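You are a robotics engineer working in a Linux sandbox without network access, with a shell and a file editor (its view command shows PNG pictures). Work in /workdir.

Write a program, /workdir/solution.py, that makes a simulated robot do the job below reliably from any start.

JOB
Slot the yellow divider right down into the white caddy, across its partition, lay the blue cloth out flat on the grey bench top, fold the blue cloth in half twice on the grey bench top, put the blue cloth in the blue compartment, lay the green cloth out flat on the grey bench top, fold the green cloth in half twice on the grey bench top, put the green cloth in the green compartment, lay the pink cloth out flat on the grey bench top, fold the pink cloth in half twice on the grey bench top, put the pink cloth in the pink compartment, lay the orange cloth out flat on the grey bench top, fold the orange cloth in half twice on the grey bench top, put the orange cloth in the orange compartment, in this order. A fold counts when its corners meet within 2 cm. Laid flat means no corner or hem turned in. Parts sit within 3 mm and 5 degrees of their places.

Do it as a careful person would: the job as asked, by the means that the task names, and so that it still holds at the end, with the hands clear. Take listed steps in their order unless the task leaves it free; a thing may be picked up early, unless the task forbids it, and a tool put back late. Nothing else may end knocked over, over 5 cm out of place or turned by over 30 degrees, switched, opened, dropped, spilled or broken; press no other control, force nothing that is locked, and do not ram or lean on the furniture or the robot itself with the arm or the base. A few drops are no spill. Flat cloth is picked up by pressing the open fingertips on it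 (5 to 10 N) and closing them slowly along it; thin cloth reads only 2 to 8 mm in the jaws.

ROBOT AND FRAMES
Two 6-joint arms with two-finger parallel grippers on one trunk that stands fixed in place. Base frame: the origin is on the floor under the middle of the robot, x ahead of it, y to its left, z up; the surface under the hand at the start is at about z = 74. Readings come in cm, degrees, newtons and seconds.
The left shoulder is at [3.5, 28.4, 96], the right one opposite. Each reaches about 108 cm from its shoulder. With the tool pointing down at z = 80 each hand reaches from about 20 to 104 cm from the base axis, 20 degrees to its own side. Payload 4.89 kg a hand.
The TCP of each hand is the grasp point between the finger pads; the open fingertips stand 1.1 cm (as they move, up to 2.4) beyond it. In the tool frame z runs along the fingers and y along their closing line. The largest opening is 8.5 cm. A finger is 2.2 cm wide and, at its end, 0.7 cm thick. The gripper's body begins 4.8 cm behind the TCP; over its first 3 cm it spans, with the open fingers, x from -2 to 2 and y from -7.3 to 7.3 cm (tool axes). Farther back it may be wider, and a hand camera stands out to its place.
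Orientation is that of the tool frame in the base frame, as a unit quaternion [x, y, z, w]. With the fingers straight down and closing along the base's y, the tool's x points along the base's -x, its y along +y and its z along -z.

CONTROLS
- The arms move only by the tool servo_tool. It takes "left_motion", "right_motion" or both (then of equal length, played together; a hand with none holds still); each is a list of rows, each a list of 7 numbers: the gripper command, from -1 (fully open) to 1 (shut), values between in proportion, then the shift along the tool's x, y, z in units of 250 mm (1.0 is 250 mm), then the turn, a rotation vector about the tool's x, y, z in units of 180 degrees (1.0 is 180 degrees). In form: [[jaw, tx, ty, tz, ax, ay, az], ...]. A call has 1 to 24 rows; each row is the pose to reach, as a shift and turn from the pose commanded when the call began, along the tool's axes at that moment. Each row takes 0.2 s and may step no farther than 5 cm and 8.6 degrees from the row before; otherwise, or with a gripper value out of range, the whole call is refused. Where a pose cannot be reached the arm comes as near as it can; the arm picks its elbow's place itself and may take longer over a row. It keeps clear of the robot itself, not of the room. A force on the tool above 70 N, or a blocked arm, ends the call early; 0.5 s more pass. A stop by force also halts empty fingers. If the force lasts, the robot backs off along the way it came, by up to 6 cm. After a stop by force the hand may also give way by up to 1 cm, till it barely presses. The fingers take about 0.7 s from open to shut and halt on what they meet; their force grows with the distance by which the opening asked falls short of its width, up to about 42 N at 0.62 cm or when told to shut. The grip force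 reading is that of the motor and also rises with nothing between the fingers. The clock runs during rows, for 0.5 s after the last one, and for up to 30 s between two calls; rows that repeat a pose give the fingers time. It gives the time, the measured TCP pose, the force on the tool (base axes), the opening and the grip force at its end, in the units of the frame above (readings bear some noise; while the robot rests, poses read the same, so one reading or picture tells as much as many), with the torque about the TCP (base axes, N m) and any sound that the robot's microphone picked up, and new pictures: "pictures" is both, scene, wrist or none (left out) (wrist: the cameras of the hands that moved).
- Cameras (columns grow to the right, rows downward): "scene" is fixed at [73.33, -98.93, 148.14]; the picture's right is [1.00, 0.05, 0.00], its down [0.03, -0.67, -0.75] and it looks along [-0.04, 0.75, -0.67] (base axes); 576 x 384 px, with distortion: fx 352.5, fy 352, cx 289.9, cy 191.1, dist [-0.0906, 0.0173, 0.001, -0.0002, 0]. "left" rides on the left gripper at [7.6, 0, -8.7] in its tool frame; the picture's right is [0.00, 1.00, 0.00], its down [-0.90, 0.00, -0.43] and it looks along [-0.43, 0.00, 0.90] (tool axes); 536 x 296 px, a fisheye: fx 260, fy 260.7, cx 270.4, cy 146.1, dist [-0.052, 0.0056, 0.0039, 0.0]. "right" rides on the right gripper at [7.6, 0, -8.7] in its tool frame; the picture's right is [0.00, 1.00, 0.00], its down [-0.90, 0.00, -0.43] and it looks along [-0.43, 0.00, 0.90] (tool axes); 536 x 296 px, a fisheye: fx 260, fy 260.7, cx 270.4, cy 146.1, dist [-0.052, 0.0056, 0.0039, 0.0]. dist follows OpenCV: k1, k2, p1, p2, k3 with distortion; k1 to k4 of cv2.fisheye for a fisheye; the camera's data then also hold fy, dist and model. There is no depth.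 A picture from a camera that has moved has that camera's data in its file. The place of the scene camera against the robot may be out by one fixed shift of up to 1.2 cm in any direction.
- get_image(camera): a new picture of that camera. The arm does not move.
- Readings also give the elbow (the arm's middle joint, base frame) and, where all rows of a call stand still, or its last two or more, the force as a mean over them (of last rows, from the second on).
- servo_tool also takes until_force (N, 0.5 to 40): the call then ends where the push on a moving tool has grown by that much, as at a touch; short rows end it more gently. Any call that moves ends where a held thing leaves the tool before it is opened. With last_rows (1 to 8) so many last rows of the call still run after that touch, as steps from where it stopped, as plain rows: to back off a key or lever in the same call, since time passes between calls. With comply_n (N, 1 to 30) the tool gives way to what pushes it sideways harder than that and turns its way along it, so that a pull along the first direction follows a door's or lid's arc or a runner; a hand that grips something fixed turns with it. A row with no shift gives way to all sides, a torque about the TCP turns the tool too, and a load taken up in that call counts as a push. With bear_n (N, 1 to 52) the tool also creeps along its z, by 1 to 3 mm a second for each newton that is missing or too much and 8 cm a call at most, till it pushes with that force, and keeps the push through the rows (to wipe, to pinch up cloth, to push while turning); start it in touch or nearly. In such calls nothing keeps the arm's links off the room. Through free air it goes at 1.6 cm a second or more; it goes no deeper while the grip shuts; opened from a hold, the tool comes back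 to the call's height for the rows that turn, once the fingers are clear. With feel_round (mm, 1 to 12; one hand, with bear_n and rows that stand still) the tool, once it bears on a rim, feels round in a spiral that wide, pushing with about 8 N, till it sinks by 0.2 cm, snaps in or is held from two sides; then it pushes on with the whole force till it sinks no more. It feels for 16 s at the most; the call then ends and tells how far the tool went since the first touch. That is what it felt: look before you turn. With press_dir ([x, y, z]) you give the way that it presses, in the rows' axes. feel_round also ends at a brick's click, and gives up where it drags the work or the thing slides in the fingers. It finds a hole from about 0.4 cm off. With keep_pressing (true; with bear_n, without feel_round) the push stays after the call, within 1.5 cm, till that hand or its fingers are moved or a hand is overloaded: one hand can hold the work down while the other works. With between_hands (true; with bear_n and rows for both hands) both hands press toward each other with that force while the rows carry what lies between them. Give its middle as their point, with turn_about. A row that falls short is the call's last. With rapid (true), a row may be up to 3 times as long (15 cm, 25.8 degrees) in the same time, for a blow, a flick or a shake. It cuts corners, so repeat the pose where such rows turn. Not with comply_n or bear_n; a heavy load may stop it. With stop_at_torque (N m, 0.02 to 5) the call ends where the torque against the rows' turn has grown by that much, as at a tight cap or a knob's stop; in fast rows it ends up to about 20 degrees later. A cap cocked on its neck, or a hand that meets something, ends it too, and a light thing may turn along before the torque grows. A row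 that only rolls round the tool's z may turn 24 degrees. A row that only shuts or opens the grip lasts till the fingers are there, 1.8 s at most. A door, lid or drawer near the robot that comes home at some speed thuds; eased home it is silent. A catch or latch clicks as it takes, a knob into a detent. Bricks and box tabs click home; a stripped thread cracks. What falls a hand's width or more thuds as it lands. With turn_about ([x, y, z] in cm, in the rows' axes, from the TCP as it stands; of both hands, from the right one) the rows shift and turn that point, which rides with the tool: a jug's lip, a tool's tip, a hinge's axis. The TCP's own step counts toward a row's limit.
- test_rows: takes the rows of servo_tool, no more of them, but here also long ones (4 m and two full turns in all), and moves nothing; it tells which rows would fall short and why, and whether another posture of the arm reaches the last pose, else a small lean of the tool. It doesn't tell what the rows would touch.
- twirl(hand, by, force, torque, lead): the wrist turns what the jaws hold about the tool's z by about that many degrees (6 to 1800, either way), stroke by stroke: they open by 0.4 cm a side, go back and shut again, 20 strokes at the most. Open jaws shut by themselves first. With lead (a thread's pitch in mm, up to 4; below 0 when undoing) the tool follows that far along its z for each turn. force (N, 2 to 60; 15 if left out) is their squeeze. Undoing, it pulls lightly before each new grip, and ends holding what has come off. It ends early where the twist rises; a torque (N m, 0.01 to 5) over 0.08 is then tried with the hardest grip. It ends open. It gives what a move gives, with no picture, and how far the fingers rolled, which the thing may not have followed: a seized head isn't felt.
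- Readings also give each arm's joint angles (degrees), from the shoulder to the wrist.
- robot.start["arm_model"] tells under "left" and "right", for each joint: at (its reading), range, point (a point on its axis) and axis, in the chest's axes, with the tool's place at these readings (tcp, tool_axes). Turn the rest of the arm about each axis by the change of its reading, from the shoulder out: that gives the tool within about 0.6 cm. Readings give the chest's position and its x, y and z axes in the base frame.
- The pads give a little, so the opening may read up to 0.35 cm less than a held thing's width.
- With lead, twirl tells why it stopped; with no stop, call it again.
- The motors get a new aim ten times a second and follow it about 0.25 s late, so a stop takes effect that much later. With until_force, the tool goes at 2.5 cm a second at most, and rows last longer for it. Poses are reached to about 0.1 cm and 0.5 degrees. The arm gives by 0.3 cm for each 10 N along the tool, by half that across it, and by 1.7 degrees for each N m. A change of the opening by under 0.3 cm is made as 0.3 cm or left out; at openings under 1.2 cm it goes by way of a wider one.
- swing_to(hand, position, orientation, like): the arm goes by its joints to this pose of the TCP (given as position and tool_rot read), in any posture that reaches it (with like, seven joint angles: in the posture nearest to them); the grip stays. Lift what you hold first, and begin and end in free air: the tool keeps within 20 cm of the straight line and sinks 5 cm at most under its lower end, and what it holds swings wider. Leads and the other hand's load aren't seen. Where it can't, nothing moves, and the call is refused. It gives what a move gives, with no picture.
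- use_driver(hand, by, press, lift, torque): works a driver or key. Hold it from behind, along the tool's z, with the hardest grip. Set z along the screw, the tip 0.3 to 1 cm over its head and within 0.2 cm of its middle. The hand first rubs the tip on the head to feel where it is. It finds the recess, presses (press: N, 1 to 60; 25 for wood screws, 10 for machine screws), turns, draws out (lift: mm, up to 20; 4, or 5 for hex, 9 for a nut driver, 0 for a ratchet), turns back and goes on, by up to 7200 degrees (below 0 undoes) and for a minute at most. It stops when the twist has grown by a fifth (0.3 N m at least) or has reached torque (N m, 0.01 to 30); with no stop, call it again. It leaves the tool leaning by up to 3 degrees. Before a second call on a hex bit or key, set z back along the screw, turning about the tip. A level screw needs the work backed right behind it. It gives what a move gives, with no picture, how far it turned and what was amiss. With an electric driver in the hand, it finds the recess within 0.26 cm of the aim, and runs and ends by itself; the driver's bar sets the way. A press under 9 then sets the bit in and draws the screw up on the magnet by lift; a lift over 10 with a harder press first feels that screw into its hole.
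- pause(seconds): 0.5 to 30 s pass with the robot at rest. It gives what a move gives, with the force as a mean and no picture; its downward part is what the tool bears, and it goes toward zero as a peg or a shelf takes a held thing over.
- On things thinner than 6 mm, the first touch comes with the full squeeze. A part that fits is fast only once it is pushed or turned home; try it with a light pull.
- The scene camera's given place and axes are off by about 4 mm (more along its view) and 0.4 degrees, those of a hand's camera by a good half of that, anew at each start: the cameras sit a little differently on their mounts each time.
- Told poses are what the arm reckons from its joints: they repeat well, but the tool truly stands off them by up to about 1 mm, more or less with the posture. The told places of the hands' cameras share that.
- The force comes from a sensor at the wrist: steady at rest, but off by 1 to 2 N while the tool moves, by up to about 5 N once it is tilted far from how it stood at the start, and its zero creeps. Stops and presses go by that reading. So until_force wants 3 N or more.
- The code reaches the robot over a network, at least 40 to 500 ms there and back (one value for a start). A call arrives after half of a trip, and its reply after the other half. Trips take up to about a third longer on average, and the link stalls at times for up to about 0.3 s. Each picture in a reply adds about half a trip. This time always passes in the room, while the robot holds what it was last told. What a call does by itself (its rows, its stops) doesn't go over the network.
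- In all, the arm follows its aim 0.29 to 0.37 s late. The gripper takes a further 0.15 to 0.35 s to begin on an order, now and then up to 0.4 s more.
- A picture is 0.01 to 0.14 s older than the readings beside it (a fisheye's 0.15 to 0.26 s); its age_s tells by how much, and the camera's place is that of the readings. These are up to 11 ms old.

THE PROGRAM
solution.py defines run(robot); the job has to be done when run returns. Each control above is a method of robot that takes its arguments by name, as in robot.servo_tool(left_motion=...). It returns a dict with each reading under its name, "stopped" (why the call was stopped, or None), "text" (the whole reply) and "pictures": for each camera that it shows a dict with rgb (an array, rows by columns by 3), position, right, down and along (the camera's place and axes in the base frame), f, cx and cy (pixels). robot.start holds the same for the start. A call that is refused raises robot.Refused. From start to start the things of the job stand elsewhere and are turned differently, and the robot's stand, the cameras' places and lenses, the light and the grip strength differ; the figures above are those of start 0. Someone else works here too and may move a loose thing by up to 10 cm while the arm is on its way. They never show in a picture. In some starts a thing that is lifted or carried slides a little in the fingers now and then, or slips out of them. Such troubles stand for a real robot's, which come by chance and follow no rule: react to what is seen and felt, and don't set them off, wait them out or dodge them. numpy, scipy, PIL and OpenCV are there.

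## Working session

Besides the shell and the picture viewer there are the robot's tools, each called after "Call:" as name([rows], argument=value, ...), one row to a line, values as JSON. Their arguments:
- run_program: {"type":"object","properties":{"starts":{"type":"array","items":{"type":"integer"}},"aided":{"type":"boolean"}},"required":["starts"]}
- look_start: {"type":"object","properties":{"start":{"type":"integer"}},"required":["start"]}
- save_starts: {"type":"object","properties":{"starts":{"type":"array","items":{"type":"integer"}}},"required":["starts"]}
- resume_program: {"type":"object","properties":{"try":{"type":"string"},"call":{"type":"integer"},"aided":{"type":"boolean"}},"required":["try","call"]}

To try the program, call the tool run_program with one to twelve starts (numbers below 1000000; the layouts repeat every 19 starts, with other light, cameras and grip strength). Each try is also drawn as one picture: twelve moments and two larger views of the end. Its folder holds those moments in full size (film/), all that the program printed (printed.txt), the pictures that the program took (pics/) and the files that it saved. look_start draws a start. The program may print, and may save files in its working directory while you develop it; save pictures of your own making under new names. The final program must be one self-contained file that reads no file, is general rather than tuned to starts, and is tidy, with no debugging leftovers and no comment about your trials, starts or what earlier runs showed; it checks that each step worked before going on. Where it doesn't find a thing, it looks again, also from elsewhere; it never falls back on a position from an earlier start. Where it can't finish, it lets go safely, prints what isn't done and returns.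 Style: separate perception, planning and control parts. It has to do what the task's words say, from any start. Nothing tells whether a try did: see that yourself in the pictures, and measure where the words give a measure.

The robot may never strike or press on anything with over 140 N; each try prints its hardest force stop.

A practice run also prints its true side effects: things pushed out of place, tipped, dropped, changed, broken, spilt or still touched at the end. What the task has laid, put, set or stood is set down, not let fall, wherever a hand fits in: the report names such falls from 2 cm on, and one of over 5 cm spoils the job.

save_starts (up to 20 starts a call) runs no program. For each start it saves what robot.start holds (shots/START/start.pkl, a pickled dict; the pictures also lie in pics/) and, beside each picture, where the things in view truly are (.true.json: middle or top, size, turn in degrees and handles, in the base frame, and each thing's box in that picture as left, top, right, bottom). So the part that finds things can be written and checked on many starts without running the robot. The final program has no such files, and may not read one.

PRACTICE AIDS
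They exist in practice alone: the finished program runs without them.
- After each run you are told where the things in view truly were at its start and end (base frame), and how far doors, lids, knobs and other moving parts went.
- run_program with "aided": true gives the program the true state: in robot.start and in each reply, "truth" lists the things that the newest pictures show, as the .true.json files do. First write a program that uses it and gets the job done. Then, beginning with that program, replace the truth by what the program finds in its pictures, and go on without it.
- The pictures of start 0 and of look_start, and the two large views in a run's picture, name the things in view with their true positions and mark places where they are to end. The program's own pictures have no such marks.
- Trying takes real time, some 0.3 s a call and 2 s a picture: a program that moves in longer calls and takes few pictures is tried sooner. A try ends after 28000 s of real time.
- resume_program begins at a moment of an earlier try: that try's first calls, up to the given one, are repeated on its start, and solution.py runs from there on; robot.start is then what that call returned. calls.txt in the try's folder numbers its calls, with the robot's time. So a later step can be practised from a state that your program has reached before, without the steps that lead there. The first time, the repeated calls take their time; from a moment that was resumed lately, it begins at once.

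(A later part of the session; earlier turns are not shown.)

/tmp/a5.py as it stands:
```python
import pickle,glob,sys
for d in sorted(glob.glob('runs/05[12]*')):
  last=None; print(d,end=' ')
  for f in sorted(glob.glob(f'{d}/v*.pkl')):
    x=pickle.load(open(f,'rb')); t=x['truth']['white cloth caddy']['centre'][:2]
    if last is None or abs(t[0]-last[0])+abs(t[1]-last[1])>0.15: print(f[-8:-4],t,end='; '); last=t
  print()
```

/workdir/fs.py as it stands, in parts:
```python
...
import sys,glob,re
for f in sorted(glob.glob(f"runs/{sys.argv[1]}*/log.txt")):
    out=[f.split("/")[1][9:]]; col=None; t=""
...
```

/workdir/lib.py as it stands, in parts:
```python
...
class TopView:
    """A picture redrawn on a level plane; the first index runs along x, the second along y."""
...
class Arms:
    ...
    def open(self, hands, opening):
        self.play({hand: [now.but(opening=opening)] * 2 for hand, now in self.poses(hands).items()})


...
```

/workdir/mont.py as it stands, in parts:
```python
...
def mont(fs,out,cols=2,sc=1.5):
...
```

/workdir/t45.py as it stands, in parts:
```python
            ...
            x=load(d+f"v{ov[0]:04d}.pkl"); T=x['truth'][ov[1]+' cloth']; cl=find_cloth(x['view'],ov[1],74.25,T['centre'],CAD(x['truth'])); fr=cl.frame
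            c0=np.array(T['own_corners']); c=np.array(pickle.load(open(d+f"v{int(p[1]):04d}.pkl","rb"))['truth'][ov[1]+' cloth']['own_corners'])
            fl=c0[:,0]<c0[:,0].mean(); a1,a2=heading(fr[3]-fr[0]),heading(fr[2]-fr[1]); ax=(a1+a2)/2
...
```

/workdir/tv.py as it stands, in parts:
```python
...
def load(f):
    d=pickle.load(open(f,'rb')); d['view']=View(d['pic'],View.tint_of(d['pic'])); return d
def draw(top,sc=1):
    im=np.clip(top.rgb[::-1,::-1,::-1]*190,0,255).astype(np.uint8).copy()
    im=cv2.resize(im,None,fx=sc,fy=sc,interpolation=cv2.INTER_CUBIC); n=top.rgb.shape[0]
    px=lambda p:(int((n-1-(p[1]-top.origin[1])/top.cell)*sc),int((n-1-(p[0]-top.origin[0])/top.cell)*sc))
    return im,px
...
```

Call:
run_program(starts=[250,251,264,249,260,284], aided=true)

```text
start 250: the program ran to its end; ended at 399 s after 158 calls; force stops 0; side effects: none; picture: runs/060_start250/film.png
truly, at the start (base frame, cm): yellow divider middle [49.0, -21.0, 77.2], turned -90.0 degrees; blue cloth middle [39.8, 20.2, 75.8], its own corners [[44.8, 21.9, 74.1], [37.1, 24.3, 74.1], [30.1, 11.2, 74.3], [50.0, 14.9, 74.1]], 36% lying open; grey bench top top [55.0, -12.7, 74.0], turned -90.0 degrees; blue compartment top [40.6, -33.6, 74.4], turned -90.0 degrees; green cloth middle [60.5, 28.4, 75.6], its own corners [[64.5, 20.8, 74.1], [68.3, 32.6, 75.7], [51.0, 37.6, 74.1], [49.9, 19.9, 76.7]], 46% lying open; green compartment top [40.6, -50.4, 74.4], turned -90.0 degrees; pink cloth middle [67.0, 11.3, 75.5], its own corners [[63.3, 19.5, 74.1], [63.6, 12.1, 74.1], [72.3, -0.2, 74.1], [75.3, 4.7, 74.8]], 24% lying open; pink compartment top [57.4, -33.6, 74.4], turned -90.0 degrees; orange cloth middle [71.2, -12.5, 75.5], its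 own corners [[69.2, -3.5, 74.1], [75.4, -11.4, 74.1], [76.0, -22.7, 74.5], [59.4, -9.6, 74.1]], 38% lying open; orange compartment top [57.4, -50.4, 74.4], turned -90.0 degrees; white cloth caddy middle [49.0, -42.0, 76.0], turned -90.0 degrees; divider stand middle [49.0, -21.0, 75.1], turned -90.0 degrees
truly, at the end (base frame, cm): yellow divider middle [49.1, -42.1, 77.0], turned -90.0 degrees; blue cloth middle [40.8, -32.6, 74.9], its own corners [[47.8, -27.9, 75.6], [47.2, -26.9, 75.0], [46.6, -26.5, 75.4], [47.3, -27.9, 75.4]], 26% lying open; grey bench top top [55.0, -12.7, 74.0], turned -90.0 degrees; blue compartment top [40.7, -33.7, 74.4], turned -90.0 degrees; green cloth middle [60.5, 28.3, 75.6], its own corners [[64.5, 20.8, 74.1], [68.3, 32.6, 75.7], [50.9, 37.7, 74.1], [49.9, 19.0, 75.9]], 49% lying open; green compartment top [40.6, -50.5, 74.4], turned -90.0 degrees; pink cloth middle [67.1, 11.3, 75.4], its own corners [[63.3, 19.5, 74.1], [63.6, 12.1, 74.1], [72.3, -0.2, 74.1], [75.3, 4.6, 74.7]], 24% lying open; pink compartment top [57.5, -33.7, 74.4], turned -90.0 degrees; orange cloth middle [71.2, -12.5, 75.5], its own corners [[69.2, -3.5, 74.1], [75.4, -11.4, 74.1], [76.0, -22.7, 74.5], [59.5, -9.6, 74.1]], 38% lying open; orange compartment top [57.4, -50.5, 74.4], turned -90.0 degrees; divider stand middle [49.0, -21.1, 75.1], turned -90.0 degrees; white cloth caddy middle [49.0, -42.1, 76.0], turned -90.0 degrees

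start 251: the program ran to its end; ended at 334 s after 126 calls; force stops 0; side effects: none; picture: runs/060_start251/film.png
truly, at the start (base frame, cm): yellow divider middle [54.0, -21.0, 77.2], turned -90.0 degrees; blue cloth middle [44.8, 20.2, 75.8], its own corners [[49.8, 21.9, 74.1], [42.1, 24.3, 74.1], [35.1, 11.2, 74.3], [55.0, 14.9, 74.1]], 36% lying open; grey bench top top [60.0, -12.7, 74.0], turned -90.0 degrees; blue compartment top [45.6, -33.6, 74.4], turned -90.0 degrees; green cloth middle [64.0, 30.6, 75.8], its own corners [[67.1, 31.2, 74.1], [64.9, 24.2, 74.1], [69.5, 27.4, 77.5], [69.0, 39.3, 74.1]], 23% lying open; green compartment top [45.6, -50.4, 74.4], turned -90.0 degrees; pink cloth middle [78.2, 12.8, 75.4], its own corners [[73.9, 19.4, 74.1], [71.7, 11.4, 74.1], [84.6, 2.1, 74.1], [87.1, 7.4, 74.5]], 29% lying open; pink compartment top [62.4, -33.6, 74.4], turned -90.0 degrees; orange cloth middle [76.2, -12.5, 75.5], its own corners [[74.2, -3.5, 74.1], [80.4, -11.4, 74.1], [81.0, -22.7, 74.5], [64.4, -9.6, 74.1]], 38% lying open; orange compartment top [62.4, -50.4, 74.4], turned -90.0 degrees; white cloth caddy middle [54.0, -42.0, 76.0], turned -90.0 degrees; divider stand middle [54.0, -21.0, 75.1], turned -90.0 degrees
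truly, at the end (base frame, cm): yellow divider middle [54.1, -41.8, 77.0], turned -90.0 degrees; blue cloth middle [45.7, -32.8, 74.8], its own corners [[52.1, -27.0, 75.0], [51.9, -26.7, 75.0], [52.0, -26.7, 74.5], [52.1, -27.5, 75.1]], 27% lying open; grey bench top top [60.0, -12.7, 74.0], turned -90.0 degrees; blue compartment top [45.7, -33.4, 74.4], turned -90.0 degrees; green cloth middle [64.2, 31.0, 75.6], its own corners [[67.1, 31.1, 74.1], [64.9, 24.3, 74.3], [70.3, 28.3, 76.6], [69.0, 39.6, 74.1]], 23% lying open; green compartment top [45.6, -50.1, 74.4], turned -90.0 degrees; pink cloth middle [78.2, 12.8, 75.4], its own corners [[73.9, 19.4, 74.1], [71.7, 11.4, 74.1], [84.6, 2.1, 74.1], [87.1, 7.4, 74.5]], 29% lying open; pink compartment top [62.5, -33.4, 74.4], turned -90.0 degrees; orange cloth middle [76.2, -12.5, 75.5], its own corners [[74.2, -3.4, 74.1], [80.4, -11.4, 74.1], [81.0, -22.7, 74.5], [64.5, -9.6, 74.1]], 38% lying open; orange compartment top [62.4, -50.2, 74.4], turned -90.0 degrees; divider stand middle [54.0, -20.8, 75.1], turned -90.0 degrees; white cloth caddy middle [54.0, -41.8, 76.0], turned -90.0 degrees

start 264: the program ran to its end; ended at 467 s after 170 calls; force stops 0; side effects: none; picture: runs/060_start264/film.png
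truly, at the start (base frame, cm): yellow divider middle [54.0, -26.0, 77.2], turned -90.0 degrees; blue cloth middle [44.8, 15.2, 75.8], its own corners [[49.8, 16.9, 74.1], [42.1, 19.3, 74.1], [35.1, 6.2, 74.3], [55.0, 9.9, 74.1]], 36% lying open; grey bench top top [60.0, -17.7, 74.0], turned -90.0 degrees; blue compartment top [45.6, -38.6, 74.4], turned -90.0 degrees; green cloth middle [70.9, 23.4, 75.6], its own corners [[75.9, 22.5, 74.1], [68.7, 16.3, 74.1], [75.5, 20.4, 76.1], [79.1, 30.3, 74.1]], 25% lying open; green compartment top [45.6, -55.4, 74.4], turned -90.0 degrees; pink cloth middle [74.9, 4.0, 75.2], its own corners [[70.5, 10.0, 74.2], [66.8, 4.4, 74.1], [80.3, -7.6, 74.3], [82.1, -4.0, 74.2]], 28% lying open; pink compartment top [62.4, -38.6, 74.4], turned -90.0 degrees; orange cloth middle [76.2, -17.5, 75.5], its own corners [[74.2, -8.5, 74.1], [80.4, -16.4, 74.1], [81.0, -27.7, 74.5], [64.4, -14.6, 74.1]], 38% lying open; orange compartment top [62.4, -55.4, 74.4], turned -90.0 degrees; divider stand middle [54.0, -26.0, 75.1], turned -90.0 degrees; white cloth caddy middle [54.0, -47.0, 76.0], turned -90.0 degrees
truly, at the end (base frame, cm): yellow divider middle [54.2, -47.3, 77.0], turned -91.0 degrees; blue cloth middle [46.2, -39.3, 74.8], its own corners [[52.0, -33.1, 75.2], [52.5, -33.7, 74.5], [52.2, -33.5, 74.6], [51.9, -32.7, 74.8]], 26% lying open; grey bench top top [60.0, -17.7, 74.0], turned -90.0 degrees; blue compartment top [45.9, -38.7, 74.4], turned -91.0 degrees; green cloth middle [70.9, 23.4, 75.6], its own corners [[75.9, 22.5, 74.1], [68.7, 16.3, 74.1], [75.5, 20.4, 76.1], [79.1, 30.3, 74.1]], 25% lying open; green compartment top [45.5, -55.5, 74.4], turned -91.0 degrees; pink cloth middle [74.9, 4.0, 75.1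], its own corners [[70.5, 10.0, 74.2], [66.8, 4.4, 74.1], [80.3, -7.6, 74.3], [82.1, -4.0, 74.2]], 28% lying open; pink compartment top [62.7, -39.0, 74.4], turned -91.0 degrees; orange cloth middle [76.2, -17.5, 75.5], its own corners [[74.2, -8.4, 74.1], [80.4, -16.4, 74.1], [81.0, -27.7, 74.5], [64.5, -14.6, 74.1]], 38% lying open; orange compartment top [62.3, -55.8, 74.4], turned -91.0 degrees; divider stand middle [54.0, -26.2, 75.1], turned -91.0 degrees; white cloth caddy middle [54.1, -47.3, 76.0], turned -91.0 degrees

start 249: the program ran to its end; ended at 390 s after 140 calls; force stops 0; side effects: none; picture: runs/060_start249/film.png
truly, at the start (base frame, cm): yellow divider middle [59.0, -21.0, 77.2], turned -90.0 degrees; blue cloth middle [49.7, 20.2, 75.8], its own corners [[54.8, 21.9, 74.1], [47.1, 24.4, 74.1], [40.1, 11.2, 74.3], [60.0, 14.9, 74.1]], 36% lying open; grey bench top top [65.0, -12.7, 74.0], turned -90.0 degrees; blue compartment top [50.6, -33.6, 74.4], turned -90.0 degrees; green cloth middle [69.5, 30.8, 75.8], its own corners [[71.8, 30.5, 74.1], [69.8, 24.2, 74.3], [74.8, 31.1, 78.0], [73.5, 40.8, 74.1]], 22% lying open; green compartment top [50.6, -50.4, 74.4], turned -90.0 degrees; pink cloth middle [82.7, 11.2, 75.4], its own corners [[78.9, 18.1, 74.1], [79.5, 10.3, 74.1], [89.2, -0.2, 74.1], [80.2, 9.2, 75.0]], 22% lying open; pink compartment top [67.4, -33.6, 74.4], turned -90.0 degrees; orange cloth middle [81.2, -12.5, 75.5], its own corners [[79.2, -3.4, 74.1], [85.4, -11.4, 74.1], [86.0, -22.7, 74.5], [69.4, -9.6, 74.1]], 38% lying open; orange compartment top [67.4, -50.4, 74.4], turned -90.0 degrees; white cloth caddy middle [59.0, -42.0, 76.0], turned -90.0 degrees; divider stand middle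 [59.0, -21.0, 75.1], turned -90.0 degrees
truly, at the end (base frame, cm): yellow divider middle [59.1, -42.0, 77.0], turned -91.0 degrees; blue cloth middle [50.7, -33.4, 74.8], its own corners [[57.2, -27.9, 75.1], [57.0, -28.3, 75.3], [56.7, -27.0, 74.5], [56.7, -27.4, 75.1]], 27% lying open; grey bench top top [65.0, -12.7, 74.0], turned -90.0 degrees; blue compartment top [50.8, -33.5, 74.4], turned -91.0 degrees; green cloth middle [69.4, 31.3, 75.8], its own corners [[71.7, 30.4, 74.1], [70.4, 24.3, 74.1], [74.1, 33.6, 77.3], [73.6, 40.8, 74.1]], 23% lying open; green compartment top [50.6, -50.3, 74.4], turned -91.0 degrees; pink cloth middle [82.7, 11.2, 75.4], its own corners [[78.9, 18.1, 74.1], [79.5, 10.3, 74.1], [89.2, -0.2, 74.1], [80.2, 9.2, 75.0]], 22% lying open; pink compartment top [67.6, -33.6, 74.4], turned -91.0 degrees; orange cloth middle [81.2, -12.5, 75.5], its own corners [[79.2, -3.4, 74.1], [85.4, -11.4, 74.1], [86.0, -22.7, 74.5], [69.5, -9.5, 74.1]], 38% lying open; orange compartment top [67.4, -50.4, 74.4], turned -91.0 degrees; divider stand middle [59.0, -21.0, 75.1], turned -90.0 degrees; white cloth caddy middle [59.1, -41.9, 76.0], turned -91.0 degrees

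start 260: the program ran to its end; ended at 335 s after 127 calls; force stops 0; side effects: none; picture: runs/060_start260/film.png
truly, at the start (base frame, cm): yellow divider middle [69.0, -16.0, 77.2], turned -90.0 degrees; blue cloth middle [59.8, 25.2, 75.8], its own corners [[64.8, 26.9, 74.1], [57.1, 29.3, 74.1], [50.1, 16.2, 74.3], [70.0, 19.9, 74.1]], 36% lying open; grey bench top top [75.0, -7.7, 74.0], turned -90.0 degrees; blue compartment top [60.6, -28.6, 74.4], turned -90.0 degrees; green cloth middle [78.7, 36.3, 75.7], its own corners [[82.2, 36.0, 74.1], [80.5, 29.6, 74.4], [83.6, 34.7, 79.4], [82.6, 47.0, 74.1]], 27% lying open; green compartment top [60.6, -45.4, 74.4], turned -90.0 degrees; pink cloth middle [92.3, 18.5, 75.3], its own corners [[86.2, 22.8, 74.3], [85.2, 16.6, 74.1], [100.9, 9.9, 74.1], [101.8, 12.9, 74.2]], 27% lying open; pink compartment top [77.4, -28.6, 74.4], turned -90.0 degrees; orange cloth middle [91.2, -7.5, 75.5], its own corners [[89.2, 1.5, 74.1], [95.4, -6.4, 74.1], [96.0, -17.7, 74.5], [79.4, -4.6, 74.1]], 38% lying open; orange compartment top [77.4, -45.4, 74.4], turned -90.0 degrees; divider stand middle [69.0, -16.0, 75.1], turned -90.0 degrees; white cloth caddy middle [69.0, -37.0, 76.0], turned -90.0 degrees
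truly, at the end (base frame, cm): yellow divider middle [69.1, -37.1, 77.0], turned -90.0 degrees; blue cloth middle [61.2, -28.6, 75.1], its own corners [[54.7, -23.7, 74.9], [54.0, -24.3, 74.9], [54.4, -23.1, 75.0], [55.0, -23.5, 75.0]], 26% lying open; grey bench top top [75.0, -7.7, 74.0], turned -90.0 degrees; blue compartment top [60.8, -28.6, 74.4], turned -91.0 degrees; green cloth middle [78.4, 37.1, 75.4], its own corners [[82.3, 36.0, 74.1], [80.8, 29.8, 74.3], [81.9, 39.9, 77.6], [82.6, 47.0, 74.1]], 29% lying open; green compartment top [60.7, -45.4, 74.4], turned -91.0 degrees; pink cloth middle [92.3, 18.5, 75.3], its own corners [[86.2, 22.8, 74.3], [85.2, 16.6, 74.1], [100.9, 9.9, 74.1], [101.8, 12.9, 74.2]], 27% lying open; pink compartment top [77.6, -28.7, 74.4], turned -91.0 degrees; orange cloth middle [91.2, -7.5, 75.5], its own corners [[89.2, 1.5, 74.1], [95.4, -6.4, 74.1], [96.0, -17.7, 74.5], [79.5, -4.6, 74.1]], 38% lying open; orange compartment top [77.4, -45.5, 74.4], turned -91.0 degrees; white cloth caddy middle [69.1, -37.0, 76.0], turned -91.0 degrees; divider stand middle [69.0, -16.0, 75.1], turned -90.0 degrees

start 284: the program ran to its end; ended at 417 s after 140 calls; force stops 0; side effects: none; picture: runs/060_start284/film.png
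truly, at the start (base frame, cm): yellow divider middle [69.0, -31.0, 77.2], turned -90.0 degrees; blue cloth middle [59.8, 10.2, 75.8], its own corners [[64.8, 11.9, 74.1], [57.1, 14.4, 74.1], [50.1, 1.2, 74.3], [70.0, 4.9, 74.1]], 36% lying open; grey bench top top [75.0, -22.7, 74.0], turned -90.0 degrees; blue compartment top [60.6, -43.6, 74.4], turned -90.0 degrees; green cloth middle [78.9, 21.3, 75.7], its own corners [[82.6, 21.0, 74.1], [79.7, 14.3, 74.1], [84.7, 22.3, 79.0], [82.0, 32.5, 74.1]], 26% lying open; green compartment top [60.6, -60.4, 74.4], turned -90.0 degrees; pink cloth middle [90.8, 3.2, 75.5], its own corners [[84.7, 9.0, 74.5], [80.3, 3.9, 74.1], [98.4, -5.8, 74.1], [101.1, 4.2, 74.3]], 35% lying open; pink compartment top [77.4, -43.6, 74.4], turned -90.0 degrees; orange cloth middle [91.2, -22.5, 75.5], its own corners [[89.2, -13.4, 74.1], [95.4, -21.4, 74.1], [96.0, -32.7, 74.5], [79.5, -19.6, 74.1]], 38% lying open; orange compartment top [77.4, -60.4, 74.4], turned -90.0 degrees; white cloth caddy middle [69.0, -52.0, 76.0], turned -90.0 degrees; divider stand middle [69.0, -31.0, 75.1], turned -90.0 degrees
truly, at the end (base frame, cm): yellow divider middle [69.1, -51.9, 77.0], turned -90.0 degrees; blue cloth middle [60.5, -43.2, 74.8], its own corners [[55.2, -37.0, 75.2], [55.0, -36.2, 74.5], [54.7, -36.7, 74.7], [54.8, -37.0, 74.9]], 27% lying open; grey bench top top [75.0, -22.7, 74.0], turned -90.0 degrees; blue compartment top [60.8, -43.4, 74.4], turned -91.0 degrees; green cloth middle [79.1, 22.2, 75.4], its own corners [[82.6, 20.9, 74.1], [80.0, 14.9, 74.1], [85.2, 23.4, 75.5], [82.1, 32.6, 74.1]], 26% lying open; green compartment top [60.6, -60.2, 74.4], turned -91.0 degrees; pink cloth middle [90.8, 3.2, 75.4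], its own corners [[84.7, 9.0, 74.5], [80.3, 3.7, 74.1], [98.4, -5.8, 74.1], [101.1, 4.2, 74.3]], 35% lying open; pink compartment top [77.6, -43.6, 74.4], turned -91.0 degrees; orange cloth middle [91.2, -22.5, 75.5], its own corners [[89.2, -13.4, 74.1], [95.4, -21.4, 74.1], [96.0, -32.7, 74.5], [79.5, -19.5, 74.1]], 38% lying open; orange compartment top [77.4, -60.4, 74.4], turned -91.0 degrees; white cloth caddy middle [69.1, -51.9, 76.0], turned -91.0 degrees; divider stand middle [69.0, -31.0, 75.1], turned -90.0 degrees
```

```bash
cd /workdir; python3 fs.py 060; python3 t44.py 060; python3 t45.py 060; sed -i 's/05\[12\]/060/' /tmp/a5.py; python3 /tmp/a5.py; grep -h "^W" runs/060*/log.txt | tr '\n' ' '; cat > f2v.py <<'E'
"""f2v.py RUN: the F2 and stow pictures with the true corners"""
from tv import *
T=[]
for f in sorted(glob.glob(f"runs/{sys.argv[1]}*/log.txt")):
  for l in open(f):
    p=l.split()
    if l.startswith("SEE") and float(p[3])>=0.7:
        d=load(f[:-7]+f'v{int(p[1]):04d}.pkl'); t=d['truth'][p[2]+' cloth']; z=74.62 if float(p[3])<1 else 74.9
        top=TopView(d['view'],z,t['centre'],8.5,0.07); im,px=draw(top)
        g=cv2.cvtColor(im,cv2.COLOR_BGR2GRAY).astype(float); m=np.median(g[90:150,90:150]); im=np.uint8(np.clip(im+1.2*(g-m)[...,None]+25,0,255)).copy()
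        for q in t['own_corners']: cv2.circle(im,px(q),3,(0,0,255),1)
        cv2.putText(im,f[14:-8]+' '+p[1],(2,11),0,0.42,(0,0,255),1); T.append(im)
mont(T,'v/a.png',6,1)
E
python3 f2v.py 060
```

```text
249 SLOT 0.14 68.2 
  B@100 .36 [2] !stopped in row 14 (right hand): the held thing left the tool .64 [2] u6.53 d u-0.07(25.2,36.0) > T54/8 u-0.29(25.2,35.6) [2] F1#102=0.7 E-0.58 > 60/0 F2#121=0.6 E-0.85 > 60/0 STOW#140=1.3 top2.2 E-1.17 STOP t 389.2
250 SLOT 0.18 63.1 
  B@92 .36 [2] u0.65(22.3,32.5) d u0.43(24.1,34.6) > T48/30 u0.01(24.5,34.7) d u0.14(24.8,34.9) > T48/30 u0.07(24.8,35.2) d u0.07(24.8,35.2) [2] F1#114=1.1 E-0.86 > 48/22 F2#133=1.0 E-0.57 > 52/15 STOW#158=1.8 top2.3 E-1.11 STOP t 399.0
251 SLOT 0.17 67.1 
  B@99 .36 [2] u6.61 d u-0.17(24.6,34.7) > T48/22 u-0.35(25.1,35.9) [2] F1#85=0.3 E-0.61 > 52/15 F2#104=0.4 E-0.93 > 54/8 STOW#126=0.8 top1.9 E-1.20 STOP t 333.5
260 SLOT 0.02 66.1 
  B@107 .36 [2] u2.45 d u-0.17(24.8,35.0) > T60/0 u-0.35(25.2,35.9) [2] F1#89=1.3 E-0.26 > 60/0 F2#108=1.4 E-0.02 > 60/0 STOW#127=1.3 top2.3 E-1.22 STOP t 334.8
264 SLOT 0.79 68.0 !it has not found its slot. SLOT 0.17 149.0 
  B@181 .36 [2] u0.83(22.0,31.5) d u1.03(23.3,33.0) [2] u5.02 d u-0.36(25.2,35.8) > T48/22 u-0.36(24.8,35.1) [2] F1#131=0.9 E-0.66 > 52/15 F2#150=1.9 E-0.69 > 54/0 STOW#170=1.2 top1.9 E-1.21 STOP t 466.5
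284 SLOT 0.1 72.1 
  B@106 .36 [2] u0.81(22.4,31.8) d u0.80(23.7,33.3) [2] u5.38 d u-0.29(25.2,35.7) > T60/0 u-0.28(24.5,35.0) [2] F1#103=0.9 E-0.71 > 60/0 F2#121=0.4 E-0.82 > 60/0 STOW#140=0.8 top1.9 E-0.99 STOP t 415.9
to58    60/0  249b 1.3 F2 [-0.3 -0.0 -0.2] [-0.0  0.5  0.4] z1.0 d [-0.1 -0.9 -1.1] [ 0.0  0.0 -0.1] [ 0.1  0.7  0.7  0.9]
to58    52/15 250b 1.8 F2 [ 0.4 -0.3  0.1] [-0.5  0.1  0.5] z1.4 d [-0.1 -0.7 -1.0] [-0.2  0.1  0.1] [ 0.6  1.0  1.0  1.2]
to57    54/8  251b 0.8 F2 [ 0.0  0.4  0.1] [ 0.0  0.2  0.1] z0.7 d [-0.0 -0.7 -0.9] [-0.1 -0.1  0.0] [ 0.1  0.6  0.6  0.7]
to147   60/0  260b 1.3 F2 [ 0.5  0.0  0.0] [-1.3 -0.2 -0.1] z0.9 d [-0.0 -0.3 -0.6] [ 0.1 -0.4 -0.3] [ 0.6  0.5  0.5  0.6]
to57    54/0  264b 1.2 F2 [ 0.4  1.3  1.8] [-0.2 -0.8 -0.5] z0.6 d [-0.2 -0.3 -1.2] [-0.1  0.3  0.0] [ 0.1  0.2  0.4  0.8]
to146   60/0  284b 0.8 F2 [ 0.3  0.3  0.2] [-0.3 -0.1  0.1] z0.9 d [-0.0 -0.2 -0.4] [-0.2 -0.7 -0.9] [ 0.1  0.3  0.5  0.8]
to58 [-0.1 -0.8 -1.1 -0.1  0.0  0.0] [ 0.0  0.1  0.0  0.1  0.0  0.1]
ST [ 0.2 -0.3 -0.7 -0.4 -0.2 -0.1] [ 0.3  0.7  0.6  0.4  0.5  0.5]
to57 [-0.1 -0.5 -1.0 -0.1  0.1  0.0] [ 0.1  0.2  0.1  0.0  0.2  0.0]
to14 [-0.0 -0.2 -0.5 -0.1 -0.6 -0.6] [ 0.0  0.1  0.1  0.2  0.2  0.3]
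060 249b 60/0  ax  -0.8  -1.0 true  -0.6 skew   1.9 dy  0.19 | lat  0.45 long  0.06 moved  0.40  0.00
060 250b 48/22 ax  -0.8  -0.7 true  -0.6 skew   3.1 dy  0.25 | lat  0.55 long -0.29 moved  0.55  0.05
060 251b 52/15 ax  -0.8  -0.2 true  -0.2 skew   2.2 dy  0.34 | lat  0.15 long  0.25 moved  0.10 -0.10
060 260b 60/0  ax  -2.9  -2.9 true  -0.7 skew   4.6 dy  0.14 | lat  0.51 long -0.17 moved  1.00  1.05
060 264b 52/15 ax  -1.2  -1.2 true  -2.0 skew   4.8 dy  0.18 | lat -0.58 long  1.34 moved -0.10 -0.05
060 284b 60/0  ax  -0.6  -0.1 true  -0.9 skew   4.2 dy  0.20 | lat  0.15 long  0.10 moved  0.10  0.00
[[ 1.   -0.63 -0.45  0.37]
 [-0.63  1.    0.02 -0.07]
 [-0.45  0.02  1.   -0.98]
 [ 0.37 -0.07 -0.98  1.  ]]
[-0.23983598 -2.6647061   1.61469658] 0.38572462869049384 0.3193251397614006
runs/060_start249 0001 [59.0, -42.0]; 0028 [59.1, -41.9]; 
runs/060_start250 0001 [49.0, -42.0]; 
runs/060_start251 0001 [54.0, -42.0]; 0028 [54.0, -41.8]; 
runs/060_start260 0001 [69.0, -37.0]; 
runs/060_start264 0001 [54.0, -47.0]; 0030 [54.1, -47.1]; 0058 [54.1, -47.3]; 
runs/060_start284 0001 [69.0, -52.0]; 0028 [69.1, -51.9]; 
W [0.11, 0.15] W [0.2, 0.24] W [0.15, 0.15] W [0.29, 0.24] W [0.24, 0.24] W [0.48] W [0.25, 0.2] W [0.2, 0.2] W [0.15, 0.15] W [0.25, 0.25] W [0.85, 0.25] W [0.53] W [0.15, 0.28] W [0.15, 0.15] W [0.2, 0.2] W [0.24, 0.24] W [0.41] W [0.13, 0.16] W [0.16, 0.16] W [0.21, 0.23] W [0.23, 0.23] W [0.39] W [0.15, 0.11] W [0.19, 0.19] W [0.15, 0.15] W [0.19, 0.19] W [0.23, 0.23] W [0.3] W [0.14, 0.11] W [0.22, 0.22] W [0.14, 0.14] W [0.22, 0.25] W [0.25, 0.25] W [0.4] 
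```

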